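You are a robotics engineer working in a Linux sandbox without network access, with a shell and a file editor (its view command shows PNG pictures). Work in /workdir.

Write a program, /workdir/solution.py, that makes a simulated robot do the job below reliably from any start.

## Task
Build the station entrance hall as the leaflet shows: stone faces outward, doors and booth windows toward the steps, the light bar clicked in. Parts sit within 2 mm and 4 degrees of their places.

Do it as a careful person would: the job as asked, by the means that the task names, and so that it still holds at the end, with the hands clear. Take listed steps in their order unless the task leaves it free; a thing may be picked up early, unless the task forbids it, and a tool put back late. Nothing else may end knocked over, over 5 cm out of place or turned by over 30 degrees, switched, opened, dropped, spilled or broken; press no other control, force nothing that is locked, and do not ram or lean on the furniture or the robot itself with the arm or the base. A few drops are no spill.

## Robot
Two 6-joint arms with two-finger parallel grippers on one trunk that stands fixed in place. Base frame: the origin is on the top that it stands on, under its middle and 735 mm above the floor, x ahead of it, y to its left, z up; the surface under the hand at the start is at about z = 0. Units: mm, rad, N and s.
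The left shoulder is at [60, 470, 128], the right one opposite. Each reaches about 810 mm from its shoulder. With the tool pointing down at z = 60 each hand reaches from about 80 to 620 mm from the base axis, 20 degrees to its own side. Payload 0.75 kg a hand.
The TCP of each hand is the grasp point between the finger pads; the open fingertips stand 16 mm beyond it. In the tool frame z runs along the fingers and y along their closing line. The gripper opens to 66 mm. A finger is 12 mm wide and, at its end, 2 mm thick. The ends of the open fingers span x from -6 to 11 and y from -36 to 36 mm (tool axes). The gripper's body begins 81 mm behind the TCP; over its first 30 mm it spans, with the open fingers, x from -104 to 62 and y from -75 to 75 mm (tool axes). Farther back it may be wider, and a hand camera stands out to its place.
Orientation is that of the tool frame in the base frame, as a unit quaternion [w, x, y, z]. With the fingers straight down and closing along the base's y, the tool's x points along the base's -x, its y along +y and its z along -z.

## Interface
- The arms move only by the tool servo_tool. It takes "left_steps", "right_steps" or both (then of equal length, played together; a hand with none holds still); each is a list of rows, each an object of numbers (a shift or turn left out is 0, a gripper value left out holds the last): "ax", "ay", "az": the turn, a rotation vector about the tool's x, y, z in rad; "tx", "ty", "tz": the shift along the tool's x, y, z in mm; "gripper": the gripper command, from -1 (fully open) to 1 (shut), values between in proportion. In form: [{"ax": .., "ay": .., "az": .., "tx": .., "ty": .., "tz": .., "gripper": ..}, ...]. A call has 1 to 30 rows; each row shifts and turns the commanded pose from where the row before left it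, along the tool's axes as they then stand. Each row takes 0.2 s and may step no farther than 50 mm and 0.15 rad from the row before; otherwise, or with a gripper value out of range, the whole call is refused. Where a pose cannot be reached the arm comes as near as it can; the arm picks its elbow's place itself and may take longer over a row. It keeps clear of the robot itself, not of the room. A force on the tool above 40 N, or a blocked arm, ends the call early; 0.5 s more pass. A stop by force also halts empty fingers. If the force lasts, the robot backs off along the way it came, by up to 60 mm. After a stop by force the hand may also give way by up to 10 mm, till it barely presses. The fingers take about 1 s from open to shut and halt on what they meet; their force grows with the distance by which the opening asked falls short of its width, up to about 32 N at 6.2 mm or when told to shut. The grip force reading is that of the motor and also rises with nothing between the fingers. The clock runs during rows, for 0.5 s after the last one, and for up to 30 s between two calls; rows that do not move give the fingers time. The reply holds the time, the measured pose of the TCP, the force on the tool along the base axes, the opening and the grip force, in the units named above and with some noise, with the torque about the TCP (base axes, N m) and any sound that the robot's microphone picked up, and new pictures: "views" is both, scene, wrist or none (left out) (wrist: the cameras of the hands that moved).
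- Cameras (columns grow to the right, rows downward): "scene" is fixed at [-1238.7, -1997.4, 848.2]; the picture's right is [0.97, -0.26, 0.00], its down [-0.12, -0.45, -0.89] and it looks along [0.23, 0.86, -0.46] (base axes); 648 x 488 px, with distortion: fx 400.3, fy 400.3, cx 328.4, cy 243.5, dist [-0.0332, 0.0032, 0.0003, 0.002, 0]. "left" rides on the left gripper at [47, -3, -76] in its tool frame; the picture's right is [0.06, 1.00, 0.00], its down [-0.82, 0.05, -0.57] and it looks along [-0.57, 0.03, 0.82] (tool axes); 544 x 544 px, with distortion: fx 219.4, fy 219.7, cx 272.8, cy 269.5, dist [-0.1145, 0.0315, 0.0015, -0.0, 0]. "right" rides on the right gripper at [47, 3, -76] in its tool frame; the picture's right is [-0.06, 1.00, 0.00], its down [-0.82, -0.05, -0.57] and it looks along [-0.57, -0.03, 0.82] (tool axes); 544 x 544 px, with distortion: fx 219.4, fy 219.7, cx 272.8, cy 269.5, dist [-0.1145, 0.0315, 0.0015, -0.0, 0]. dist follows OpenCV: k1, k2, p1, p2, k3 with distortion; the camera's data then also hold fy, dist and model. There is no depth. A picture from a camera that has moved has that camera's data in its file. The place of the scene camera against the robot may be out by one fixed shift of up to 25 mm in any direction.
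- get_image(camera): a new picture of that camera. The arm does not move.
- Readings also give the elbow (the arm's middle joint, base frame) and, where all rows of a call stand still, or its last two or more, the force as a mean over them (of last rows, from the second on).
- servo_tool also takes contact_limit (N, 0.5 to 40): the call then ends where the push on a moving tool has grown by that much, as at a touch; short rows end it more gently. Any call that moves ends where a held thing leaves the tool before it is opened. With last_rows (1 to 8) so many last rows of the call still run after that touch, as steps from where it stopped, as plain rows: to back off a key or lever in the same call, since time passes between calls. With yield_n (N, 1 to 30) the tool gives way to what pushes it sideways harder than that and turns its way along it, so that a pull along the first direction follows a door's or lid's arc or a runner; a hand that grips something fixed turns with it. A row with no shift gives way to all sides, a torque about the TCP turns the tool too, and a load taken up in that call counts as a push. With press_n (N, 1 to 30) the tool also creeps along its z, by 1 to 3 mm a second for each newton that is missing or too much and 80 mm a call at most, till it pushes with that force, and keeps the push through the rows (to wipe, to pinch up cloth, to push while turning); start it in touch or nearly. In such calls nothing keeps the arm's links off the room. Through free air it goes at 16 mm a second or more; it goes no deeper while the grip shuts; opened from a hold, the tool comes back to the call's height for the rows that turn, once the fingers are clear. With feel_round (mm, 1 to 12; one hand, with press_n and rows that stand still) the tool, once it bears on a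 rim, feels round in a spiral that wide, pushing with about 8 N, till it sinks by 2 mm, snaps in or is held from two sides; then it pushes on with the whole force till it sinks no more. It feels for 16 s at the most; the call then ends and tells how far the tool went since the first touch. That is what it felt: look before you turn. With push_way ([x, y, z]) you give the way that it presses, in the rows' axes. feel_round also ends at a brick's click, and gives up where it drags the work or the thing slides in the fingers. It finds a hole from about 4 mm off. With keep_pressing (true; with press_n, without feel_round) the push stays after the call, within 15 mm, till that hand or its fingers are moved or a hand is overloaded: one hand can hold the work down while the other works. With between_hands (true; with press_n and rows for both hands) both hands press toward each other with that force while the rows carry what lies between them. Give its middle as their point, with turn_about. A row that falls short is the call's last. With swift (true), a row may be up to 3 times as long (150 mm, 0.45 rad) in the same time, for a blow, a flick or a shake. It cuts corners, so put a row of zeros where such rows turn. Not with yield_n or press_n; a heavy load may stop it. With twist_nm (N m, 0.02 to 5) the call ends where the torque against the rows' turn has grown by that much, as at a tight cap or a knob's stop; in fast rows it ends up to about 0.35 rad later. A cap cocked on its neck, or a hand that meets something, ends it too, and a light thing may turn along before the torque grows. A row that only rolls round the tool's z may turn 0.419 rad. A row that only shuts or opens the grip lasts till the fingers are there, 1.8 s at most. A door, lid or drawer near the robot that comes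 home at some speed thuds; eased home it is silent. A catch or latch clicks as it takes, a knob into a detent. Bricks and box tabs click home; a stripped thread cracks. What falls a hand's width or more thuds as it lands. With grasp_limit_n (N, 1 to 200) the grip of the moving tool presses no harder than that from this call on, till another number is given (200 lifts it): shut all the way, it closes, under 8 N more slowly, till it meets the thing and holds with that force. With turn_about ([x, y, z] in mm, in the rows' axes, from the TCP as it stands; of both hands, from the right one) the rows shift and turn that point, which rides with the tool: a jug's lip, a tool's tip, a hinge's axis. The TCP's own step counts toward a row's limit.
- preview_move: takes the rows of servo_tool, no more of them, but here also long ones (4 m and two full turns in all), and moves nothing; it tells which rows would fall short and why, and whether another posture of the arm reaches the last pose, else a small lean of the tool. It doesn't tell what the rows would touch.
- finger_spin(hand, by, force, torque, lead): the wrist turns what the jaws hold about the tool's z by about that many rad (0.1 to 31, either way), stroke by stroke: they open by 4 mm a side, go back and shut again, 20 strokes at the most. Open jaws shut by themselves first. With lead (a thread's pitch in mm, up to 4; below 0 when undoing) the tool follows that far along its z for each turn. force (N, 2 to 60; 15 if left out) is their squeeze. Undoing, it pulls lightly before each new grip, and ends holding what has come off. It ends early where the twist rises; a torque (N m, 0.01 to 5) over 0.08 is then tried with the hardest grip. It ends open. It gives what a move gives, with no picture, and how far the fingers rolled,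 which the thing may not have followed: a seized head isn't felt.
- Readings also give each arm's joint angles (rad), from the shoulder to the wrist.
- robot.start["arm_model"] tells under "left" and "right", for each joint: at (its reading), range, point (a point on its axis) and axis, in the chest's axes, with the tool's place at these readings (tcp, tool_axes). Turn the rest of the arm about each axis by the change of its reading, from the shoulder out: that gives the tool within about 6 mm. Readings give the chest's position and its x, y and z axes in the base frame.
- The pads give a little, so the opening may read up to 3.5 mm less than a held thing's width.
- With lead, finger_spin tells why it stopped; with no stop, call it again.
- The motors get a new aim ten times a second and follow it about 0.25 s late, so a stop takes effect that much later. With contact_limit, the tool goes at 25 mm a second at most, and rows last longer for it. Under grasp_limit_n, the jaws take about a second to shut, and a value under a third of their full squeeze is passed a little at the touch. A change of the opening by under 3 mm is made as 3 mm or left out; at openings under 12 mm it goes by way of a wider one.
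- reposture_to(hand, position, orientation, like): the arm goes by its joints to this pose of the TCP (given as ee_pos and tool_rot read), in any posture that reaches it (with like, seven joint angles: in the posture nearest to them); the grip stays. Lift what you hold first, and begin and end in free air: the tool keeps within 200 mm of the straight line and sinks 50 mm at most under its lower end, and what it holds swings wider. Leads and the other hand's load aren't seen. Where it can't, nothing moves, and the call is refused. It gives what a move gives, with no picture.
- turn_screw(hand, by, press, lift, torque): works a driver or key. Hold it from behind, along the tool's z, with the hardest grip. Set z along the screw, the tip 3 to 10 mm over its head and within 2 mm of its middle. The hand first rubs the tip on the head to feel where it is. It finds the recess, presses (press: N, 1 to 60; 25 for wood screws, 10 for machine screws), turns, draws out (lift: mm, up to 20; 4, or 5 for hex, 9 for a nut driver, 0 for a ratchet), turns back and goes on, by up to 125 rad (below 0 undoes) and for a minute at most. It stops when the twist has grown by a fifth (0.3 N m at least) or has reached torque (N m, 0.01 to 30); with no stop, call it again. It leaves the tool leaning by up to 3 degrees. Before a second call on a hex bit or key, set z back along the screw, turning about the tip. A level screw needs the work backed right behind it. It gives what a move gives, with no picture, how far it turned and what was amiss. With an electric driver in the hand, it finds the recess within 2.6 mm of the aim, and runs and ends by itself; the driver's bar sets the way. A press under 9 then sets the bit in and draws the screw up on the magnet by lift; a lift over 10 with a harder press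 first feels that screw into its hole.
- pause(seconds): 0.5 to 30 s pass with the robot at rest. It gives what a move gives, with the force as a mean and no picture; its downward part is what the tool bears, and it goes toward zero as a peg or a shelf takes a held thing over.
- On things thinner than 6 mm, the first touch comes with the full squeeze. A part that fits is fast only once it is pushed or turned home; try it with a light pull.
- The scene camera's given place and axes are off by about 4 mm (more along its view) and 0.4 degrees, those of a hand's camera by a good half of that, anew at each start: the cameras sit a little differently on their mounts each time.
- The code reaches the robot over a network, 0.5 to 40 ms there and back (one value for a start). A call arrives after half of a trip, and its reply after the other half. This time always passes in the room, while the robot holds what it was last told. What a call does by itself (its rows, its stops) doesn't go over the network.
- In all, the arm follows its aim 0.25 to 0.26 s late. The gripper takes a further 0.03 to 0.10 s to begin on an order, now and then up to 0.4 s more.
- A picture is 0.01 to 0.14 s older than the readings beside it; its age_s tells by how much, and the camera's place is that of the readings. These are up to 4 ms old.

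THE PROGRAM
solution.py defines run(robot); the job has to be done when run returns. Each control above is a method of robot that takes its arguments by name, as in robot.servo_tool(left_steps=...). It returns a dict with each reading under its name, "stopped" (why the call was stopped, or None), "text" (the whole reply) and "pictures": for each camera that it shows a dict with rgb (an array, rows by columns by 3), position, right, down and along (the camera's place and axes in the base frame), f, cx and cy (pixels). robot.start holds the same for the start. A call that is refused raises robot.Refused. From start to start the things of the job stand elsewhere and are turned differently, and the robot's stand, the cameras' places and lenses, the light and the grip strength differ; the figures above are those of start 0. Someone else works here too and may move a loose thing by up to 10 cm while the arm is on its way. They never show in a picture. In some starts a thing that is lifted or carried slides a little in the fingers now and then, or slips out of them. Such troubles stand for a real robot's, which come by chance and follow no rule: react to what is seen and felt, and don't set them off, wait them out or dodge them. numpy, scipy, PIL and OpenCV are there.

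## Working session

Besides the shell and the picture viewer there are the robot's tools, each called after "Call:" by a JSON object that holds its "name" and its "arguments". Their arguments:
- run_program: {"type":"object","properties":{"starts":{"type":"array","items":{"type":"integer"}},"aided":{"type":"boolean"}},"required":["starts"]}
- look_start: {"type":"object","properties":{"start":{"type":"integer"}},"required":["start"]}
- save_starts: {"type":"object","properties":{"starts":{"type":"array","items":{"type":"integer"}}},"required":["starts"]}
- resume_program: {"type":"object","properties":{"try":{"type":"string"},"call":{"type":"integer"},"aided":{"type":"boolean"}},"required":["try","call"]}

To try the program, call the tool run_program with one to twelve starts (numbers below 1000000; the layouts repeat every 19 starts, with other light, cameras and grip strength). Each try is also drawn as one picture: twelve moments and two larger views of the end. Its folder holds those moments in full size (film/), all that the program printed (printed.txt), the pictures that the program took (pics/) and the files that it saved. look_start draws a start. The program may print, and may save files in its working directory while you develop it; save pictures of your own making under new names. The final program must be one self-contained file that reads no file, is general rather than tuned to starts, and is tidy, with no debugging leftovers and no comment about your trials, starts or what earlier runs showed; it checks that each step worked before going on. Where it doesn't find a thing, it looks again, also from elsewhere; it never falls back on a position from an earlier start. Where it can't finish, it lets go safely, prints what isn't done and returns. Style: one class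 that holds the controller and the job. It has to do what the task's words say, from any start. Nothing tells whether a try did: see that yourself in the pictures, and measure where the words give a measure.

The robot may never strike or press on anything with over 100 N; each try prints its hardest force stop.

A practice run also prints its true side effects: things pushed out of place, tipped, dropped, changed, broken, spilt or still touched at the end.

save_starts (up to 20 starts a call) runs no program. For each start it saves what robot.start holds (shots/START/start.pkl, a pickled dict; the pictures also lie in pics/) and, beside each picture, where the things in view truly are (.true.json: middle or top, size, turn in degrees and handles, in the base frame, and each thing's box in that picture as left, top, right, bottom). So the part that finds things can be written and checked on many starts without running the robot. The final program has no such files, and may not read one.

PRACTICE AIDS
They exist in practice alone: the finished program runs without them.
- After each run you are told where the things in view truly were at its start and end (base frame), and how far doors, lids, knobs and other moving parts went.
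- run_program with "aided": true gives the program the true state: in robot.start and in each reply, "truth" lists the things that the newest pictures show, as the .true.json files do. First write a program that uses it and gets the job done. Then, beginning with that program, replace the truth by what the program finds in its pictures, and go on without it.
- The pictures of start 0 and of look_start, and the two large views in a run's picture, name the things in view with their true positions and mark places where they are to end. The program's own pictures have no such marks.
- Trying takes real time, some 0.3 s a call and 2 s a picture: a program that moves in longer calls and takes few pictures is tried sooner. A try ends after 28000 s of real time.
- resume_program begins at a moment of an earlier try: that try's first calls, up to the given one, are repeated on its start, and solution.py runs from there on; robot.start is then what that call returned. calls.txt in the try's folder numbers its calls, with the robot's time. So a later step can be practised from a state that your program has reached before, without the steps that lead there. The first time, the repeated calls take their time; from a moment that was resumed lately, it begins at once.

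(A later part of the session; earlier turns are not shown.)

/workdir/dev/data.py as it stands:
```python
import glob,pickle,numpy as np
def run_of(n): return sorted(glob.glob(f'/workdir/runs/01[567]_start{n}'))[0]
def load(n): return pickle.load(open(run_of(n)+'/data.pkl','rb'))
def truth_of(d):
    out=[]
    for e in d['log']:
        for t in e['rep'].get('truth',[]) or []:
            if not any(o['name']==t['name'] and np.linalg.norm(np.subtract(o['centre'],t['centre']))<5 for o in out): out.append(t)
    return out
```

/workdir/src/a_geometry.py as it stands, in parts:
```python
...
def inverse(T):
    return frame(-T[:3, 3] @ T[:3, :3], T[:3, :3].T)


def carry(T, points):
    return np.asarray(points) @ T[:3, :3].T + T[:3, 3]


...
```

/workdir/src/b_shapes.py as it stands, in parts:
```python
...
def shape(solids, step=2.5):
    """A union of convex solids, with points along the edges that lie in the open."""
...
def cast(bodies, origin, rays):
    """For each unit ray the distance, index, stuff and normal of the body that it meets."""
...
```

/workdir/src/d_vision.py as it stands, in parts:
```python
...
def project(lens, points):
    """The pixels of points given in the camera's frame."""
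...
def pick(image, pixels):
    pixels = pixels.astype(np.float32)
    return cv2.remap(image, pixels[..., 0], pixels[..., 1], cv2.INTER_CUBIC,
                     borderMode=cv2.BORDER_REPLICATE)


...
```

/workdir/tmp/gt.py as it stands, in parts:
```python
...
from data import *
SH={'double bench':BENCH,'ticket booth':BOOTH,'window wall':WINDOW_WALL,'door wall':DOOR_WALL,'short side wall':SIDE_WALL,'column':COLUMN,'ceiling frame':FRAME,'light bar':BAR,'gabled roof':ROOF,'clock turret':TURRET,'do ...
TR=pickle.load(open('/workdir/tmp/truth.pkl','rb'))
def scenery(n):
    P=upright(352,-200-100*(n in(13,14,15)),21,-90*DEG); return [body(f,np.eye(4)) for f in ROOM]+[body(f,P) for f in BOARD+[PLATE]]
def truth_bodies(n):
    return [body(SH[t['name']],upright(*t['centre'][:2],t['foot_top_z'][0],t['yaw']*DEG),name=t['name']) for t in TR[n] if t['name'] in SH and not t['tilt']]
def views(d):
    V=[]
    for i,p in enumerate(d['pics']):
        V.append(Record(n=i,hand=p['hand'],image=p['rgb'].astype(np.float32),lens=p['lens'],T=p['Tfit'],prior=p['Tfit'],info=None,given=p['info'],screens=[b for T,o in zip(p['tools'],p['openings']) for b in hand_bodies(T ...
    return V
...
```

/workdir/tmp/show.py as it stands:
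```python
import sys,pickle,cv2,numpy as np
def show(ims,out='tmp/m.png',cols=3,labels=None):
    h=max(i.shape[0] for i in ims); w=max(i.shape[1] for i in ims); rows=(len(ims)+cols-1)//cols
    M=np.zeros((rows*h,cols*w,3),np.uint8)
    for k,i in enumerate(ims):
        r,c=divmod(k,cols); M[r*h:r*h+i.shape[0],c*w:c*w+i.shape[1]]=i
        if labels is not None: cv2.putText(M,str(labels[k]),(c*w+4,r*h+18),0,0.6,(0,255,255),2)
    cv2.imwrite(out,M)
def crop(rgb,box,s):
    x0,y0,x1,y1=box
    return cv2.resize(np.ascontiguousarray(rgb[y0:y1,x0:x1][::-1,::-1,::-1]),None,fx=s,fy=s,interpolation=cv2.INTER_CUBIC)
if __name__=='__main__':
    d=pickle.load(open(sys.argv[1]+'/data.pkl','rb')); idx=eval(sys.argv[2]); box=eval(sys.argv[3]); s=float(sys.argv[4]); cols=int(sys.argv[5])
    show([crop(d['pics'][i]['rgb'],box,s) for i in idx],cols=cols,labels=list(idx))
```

View /workdir/tmp/m.png

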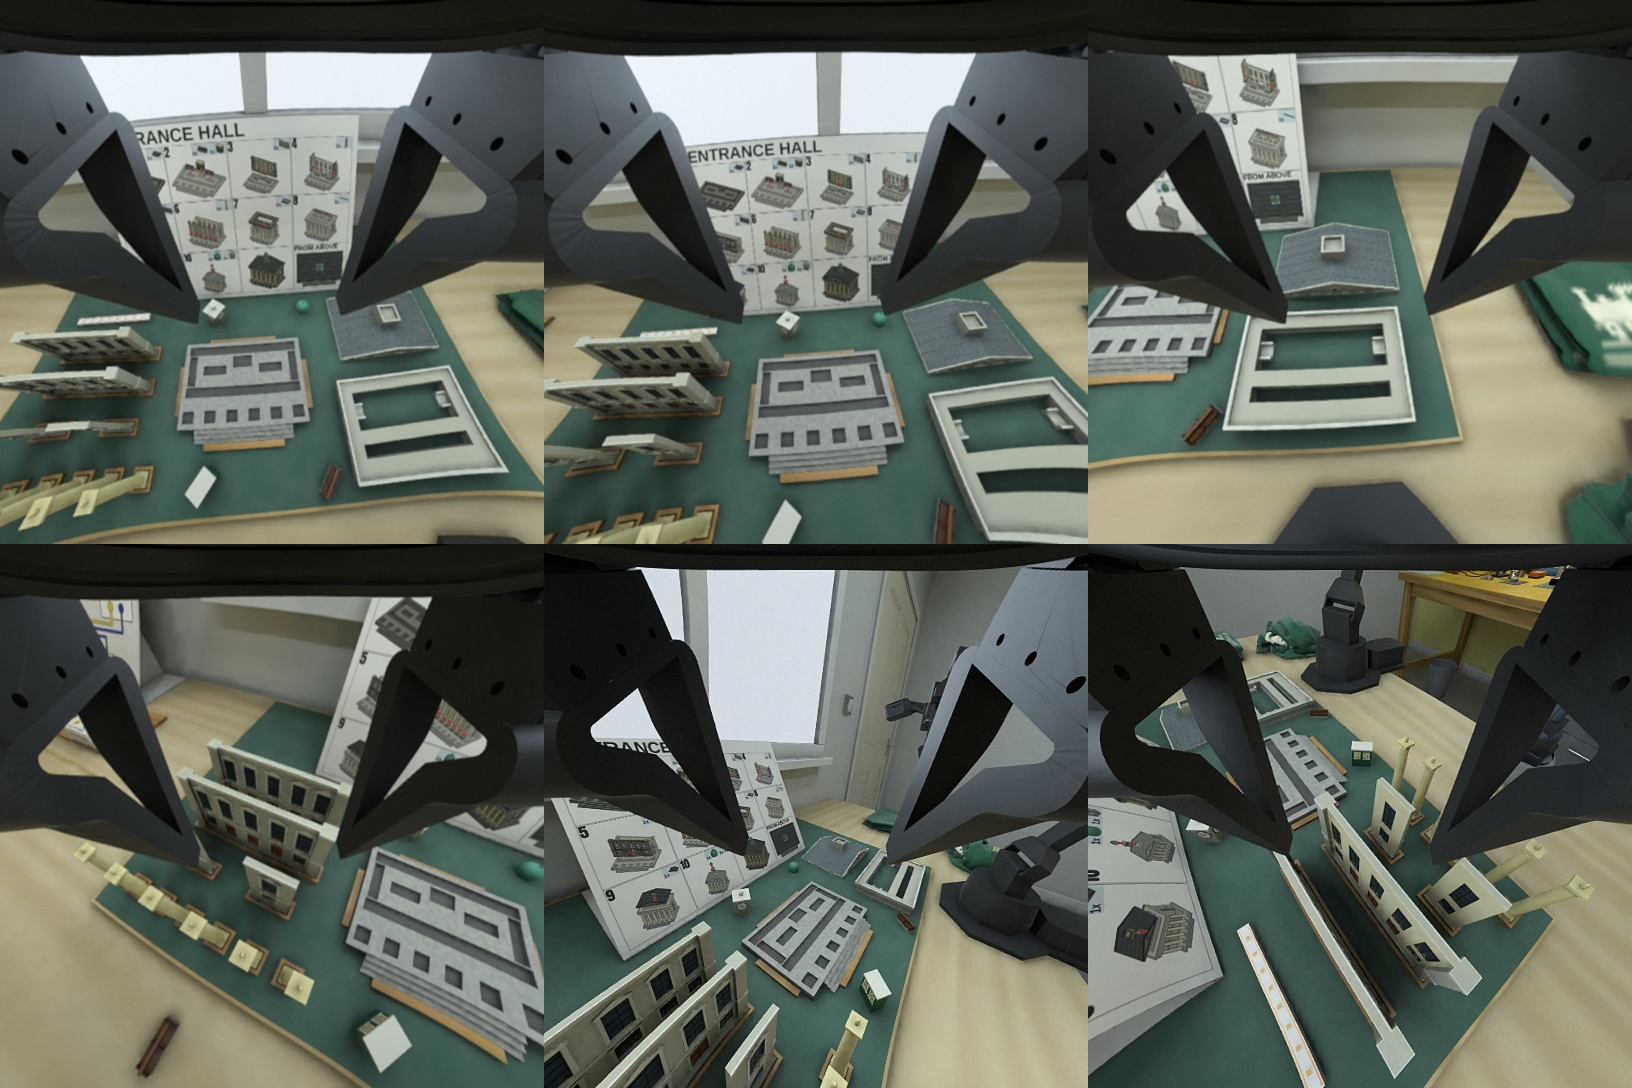

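```bash
cd /workdir; cat tmp/ortho.py tmp/ov.py tmp/odd.py; python3 - <<'E'
import sys; sys.path[:0]=['dev','tmp']
from gt import *
from show import show
d=load(0); V=views(d); P=scenery(0)[-1].T
def ortho(v,xr,yr,z,s=4):
    g=np.stack(np.meshgrid(np.arange(*xr,1/s),np.arange(*yr,1/s)[::-1]),-1)
    W=carry(P,np.concatenate([g,np.full(g.shape[:2]+(1,),z)],-1))
    im=pick(v.image,project(v.lens,carry(inverse(v.T),W))).clip(0,255).astype(np.uint8)[:,:,::-1].copy()
    for x in range(int(np.ceil(xr[0]/20))*20,xr[1],20): cv2.putText(im,str(x),(int((x-xr[0])*s)-8,22),0,.35,(0,255,255),1); im[:8,int((x-xr[0])*s)]=(0,255,255)
    for y in range(int(np.ceil(yr[0]/20))*20+20,yr[1],20): cv2.putText(im,str(y),(10,int((yr[1]-y)*s)+3),0,.35,(0,255,255),1); im[int((yr[1]-y)*s),:8]=(0,255,255)
    return im
show([ortho(V[3],(-120,120),(-105,90),-8,3),ortho(V[5],(-120,120),(-105,90),-8,3),ortho(V[12],(-355,-115),(-140,55),-8,3),ortho(V[13],(-355,-115),(-120,75),-8,3)],cols=2)
E
```

```text
import sys; sys.path[:0]=['dev','tmp']
from lab import *
from data import *
from show import show
def ortho(d,z,xs,ys,idx=None,agg=np.nanmedian):
    P=np.stack(np.meshgrid(xs,ys,indexing='ij')+[np.full((len(xs),len(ys)),float(z))] if isinstance(np.meshgrid(xs,ys),list) else list(np.meshgrid(xs,ys,indexing='ij'))+[np.full((len(xs),len(ys)),float(z))],-1); S=[]
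    for i,p in enumerate(d['pics']):
        if i==0 or (idx and i not in idx): continue
        C=carry(inverse(p['Tfit']),P); uv=project(p['lens'],C); im=pick(p['rgb'].astype(np.float32),uv)
        ok=(C[...,2]>10)&(uv.min(-1)>2)&(uv[...,0]<541)&((uv[...,1]<205)|((uv[...,1]<400)&(np.abs(uv[...,0]-272)<60)))&(np.linalg.norm(C,axis=-1)<520)
        S.append(np.where(ok[...,None],im,np.nan))
    return np.nan_to_num(agg(S,0)).clip(0,255).astype(np.uint8)
if __name__=='__main__':
    import warnings; warnings.simplefilter('ignore'); ims=[]
    xs=np.arange(700,-100,-1.); ys=np.arange(320,-780,-1.)
    for n in map(int,sys.argv[1:]):
        im=np.ascontiguousarray(ortho(load(n),9,xs,ys)[...,::-1])
        for x in range(0,700,100): cv2.line(im,(0,700-x),(1100,700-x),(255,0,255),1); cv2.putText(im,str(x),(2,698-x),0,.45,(255,255,0),1)
        for y in range(-700,301,100): cv2.line(im,(320-y,0),(320-y,800),(255,0,255),1); cv2.putText(im,str(y),(322-y,12),0,.45,(255,255,0),1)
        ims.append(im)
    show(ims,cols=2)
import sys; sys.path[:0]=['dev','tmp']
from lab import *
from data import *
from show import show
def wire(p,bodies,s=1.5,T=None):
    im=cv2.resize(np.ascontiguousarray(p['rgb'][...,::-1]),None,fx=s,fy=s,interpolation=cv2.INTER_CUBIC)
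    for b in bodies:
        C=carry(inverse(p['Tfit'] if T is None else T)@b.T,b.shape.points); C=C[(C[:,2]>20)&(np.linalg.norm(C[:,:2],axis=1)<2.2*C[:,2])]
        for u in ((project(p['lens'],C)+.5)*s).astype(int): cv2.circle(im,(int(u[0]),int(u[1])),1,(0,0,255),-1)
    return np.ascontiguousarray(im[::-1,::-1])
if __name__=='__main__':
    d=pickle.load(open('runs/013_start10/data.pkl','rb')); B=[body(BOARD,upright(352,-200,21,-90*DEG)),body(TRUNK,np.eye(4))]
    e=load(10)
    show([wire(d['pics'][i],B,1.2) for i in (0,2,10,13)]+[wire(e['pics'][i],B,1.2) for i in (4,11)],cols=3)
import sys; sys.path[:0]=['dev','tmp']
from det import *
from show import show
n=int(sys.argv[1]); b=fake(n); V=views(load(n)); ims=[]
for i in eval(sys.argv[2]):
    v=V[i]; digest(v,b.scenery+truth_bodies(n)); o=oddness(v,np.arange(544*ROWS)).reshape(ROWS,544)
    ims+=[np.ascontiguousarray((255*(v.image[:330,:,::-1][::-1,::-1]/255)**.7).astype(np.uint8)),np.repeat((o[:330][::-1,::-1,None]*50).astype(np.uint8),3,2)]
show([cv2.resize(i,None,fx=1.5,fy=1.5,interpolation=cv2.INTER_CUBIC) for i in ims],cols=2)
```

View /workdir/tmp/m.png

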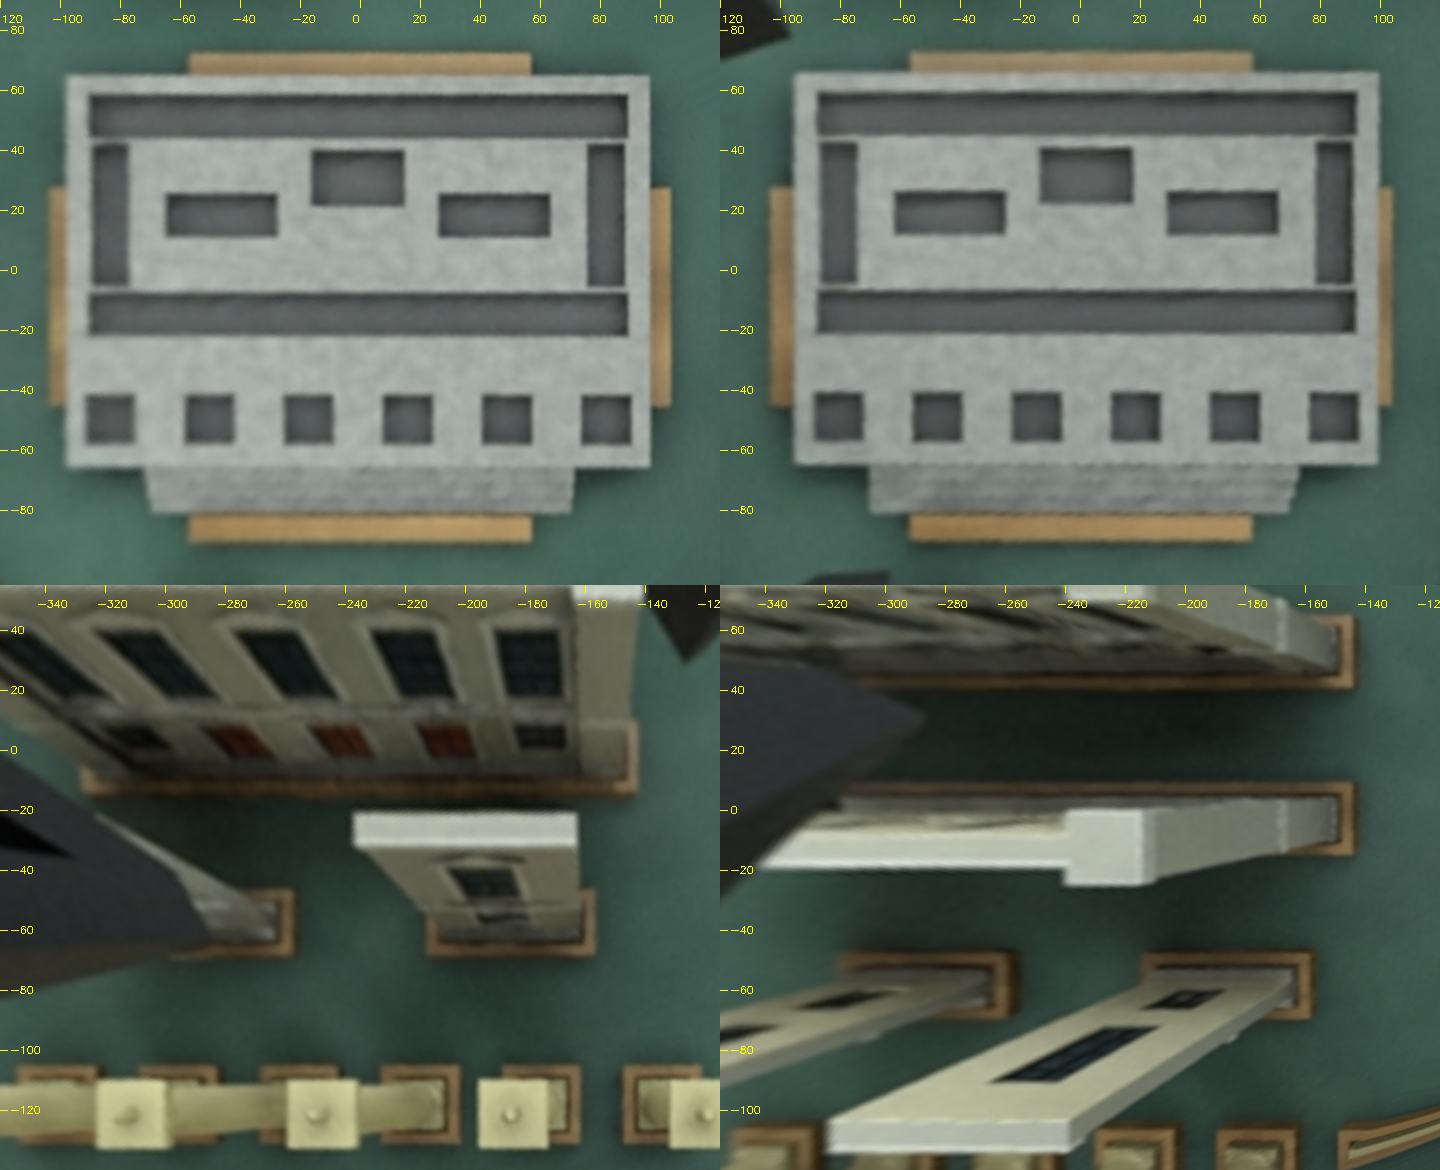

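```bash
cd /workdir; python3 - <<'E'
import sys; sys.path[:0]=['dev','tmp']
from gt import *
from show import show
ims=[]
for n in (0,7,13):
  V=views(load(n)); B=truth_bodies(n)
  for b in [b for b in B if b.shape in (DOOR_WALL,WINDOW_WALL)][:2]:
    for side in (-1,1):
        g=np.stack(np.meshgrid(np.arange(-90,90,.45),np.arange(103,-3,-.45)),-1); W=carry(b.T,np.stack([g[...,0],0*g[...,0]+3*side,g[...,1]],-1))
        best=[]
        for v in V[1:]:
            c=carry(inverse(b.T),v.T[:3,3]); d=c-(0,0,50); uv=project(v.lens,carry(inverse(v.T),W))
            Q=W[::20,::20].reshape(-1,3); r=Q-v.T[:3,3]; D=np.linalg.norm(r,axis=1)
            vis=(cast(B+v.screens,v.T[:3,3],r/D[:,None])[0]>D-3).mean()*((uv>0)&(uv<(544,400))).all(-1).mean()
            best.append((vis*side*d[1]/np.linalg.norm(d)**3,v.n,uv))
        _,i,uv=max(best,key=lambda t:t[0]); im=pick(V[i].image,uv).clip(0,255); ims.append((255*(im/255)**.7).astype(np.uint8)[:,:,::-1].copy()); cv2.putText(ims[-1],'%d v%d %s'%(n,i,'front' if side<0 else 'back'),(5,15),0,.5,(0,255,255),1)
show(ims,cols=4)
E
```

```text
Traceback (most recent call last):
  File "<stdin>", line 7, in <module>
ValueError: The truth value of an array with more than one element is ambiguous. Use a.any() or a.all()
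```

View /workdir/tmp/m.png

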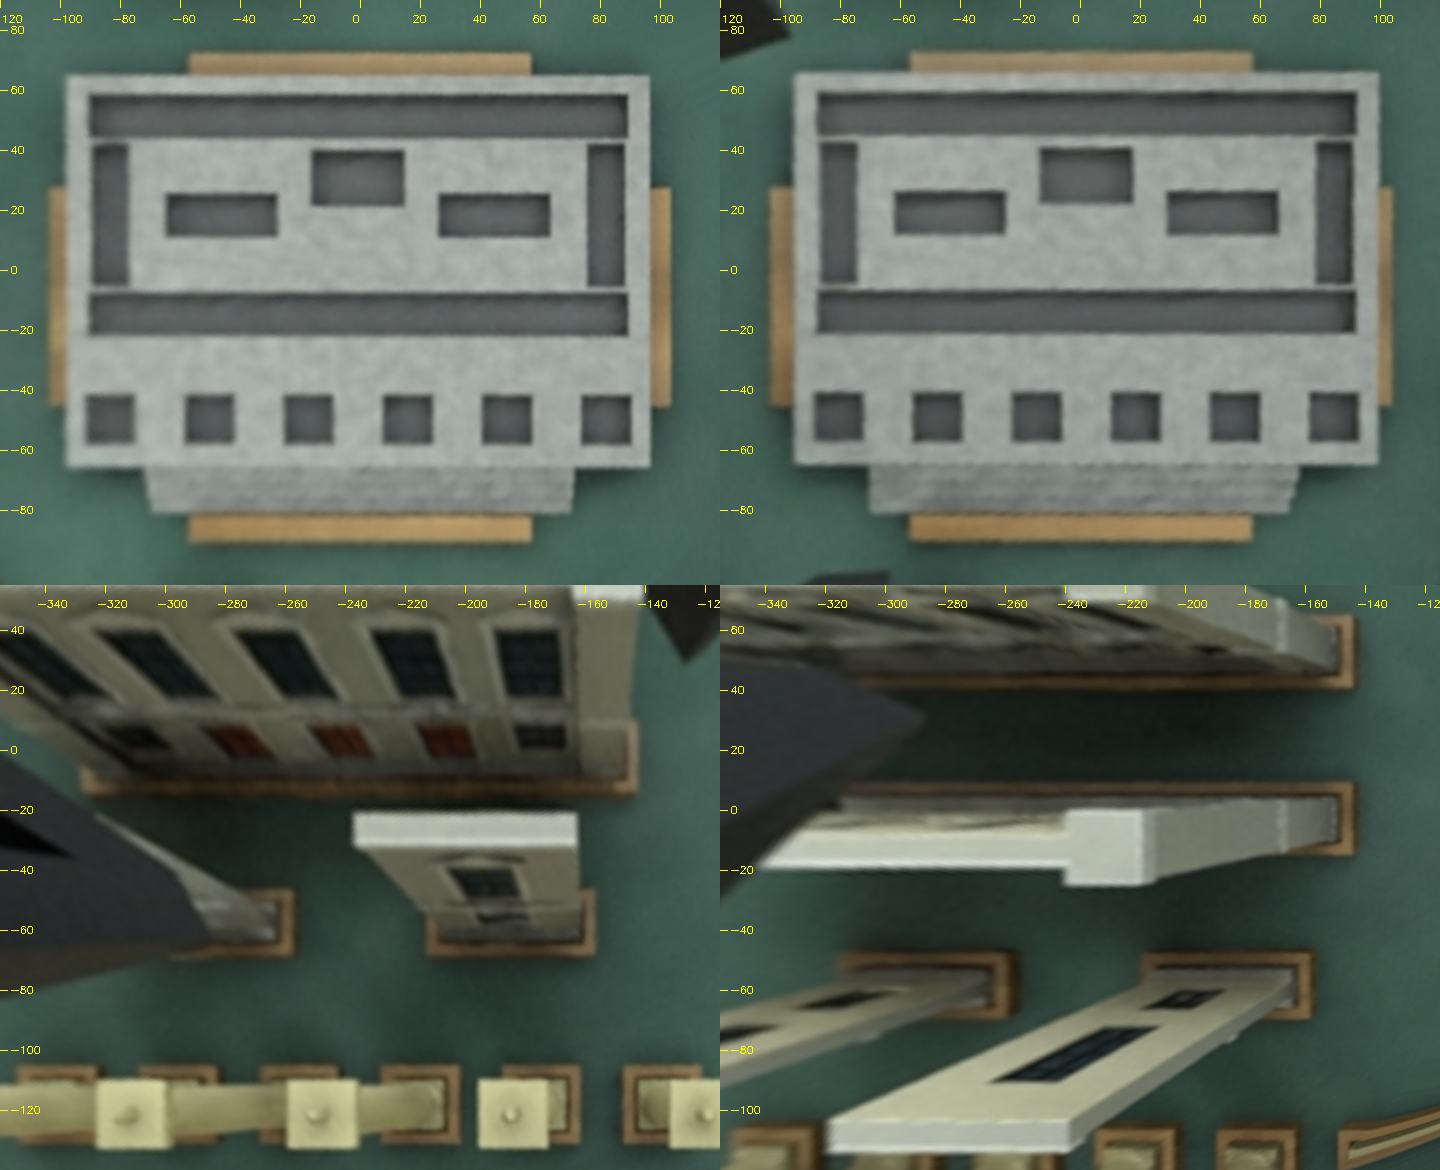

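```bash
cd /workdir; cat > tmp/faces.py <<'E'
import sys; sys.path[:0]=['dev','tmp']
from gt import *
from show import show
ims=[]
for n in (0,7,13):
  V=views(load(n)); B=truth_bodies(n)
  for b in [b for b in B if b.name in ('door wall','window wall')][:2]:
    for side in (-1,1):
        g=np.stack(np.meshgrid(np.arange(-90,90,.45),np.arange(103,-3,-.45)),-1); W=carry(b.T,np.stack([g[...,0],0*g[...,0]+3*side,g[...,1]],-1))
        best=[]
        for v in V[1:]:
            c=carry(inverse(b.T),v.T[:3,3]); d=c-(0,0,50); uv=project(v.lens,carry(inverse(v.T),W))
            Q=W[::20,::20].reshape(-1,3); r=Q-v.T[:3,3]; D=np.linalg.norm(r,axis=1)
            vis=(cast(B+v.screens,v.T[:3,3],r/D[:,None])[0]>D-3).mean()*((uv>0)&(uv<(544,400))).all(-1).mean()
            best.append((vis*side*d[1]/np.linalg.norm(d)**3,v.n,uv))
        _,i,uv=max(best,key=lambda t:t[0]); im=pick(V[i].image,uv).clip(0,255); ims.append((255*(im/255)**.7).astype(np.uint8)[:,:,::-1].copy()); cv2.putText(ims[-1],'%d v%d %s'%(n,i,'front' if side<0 else 'back'),(5,15),0,.5,(0,255,255),1)
show(ims,cols=4)
E
python3 tmp/faces.py
```

```text
(no output)
```

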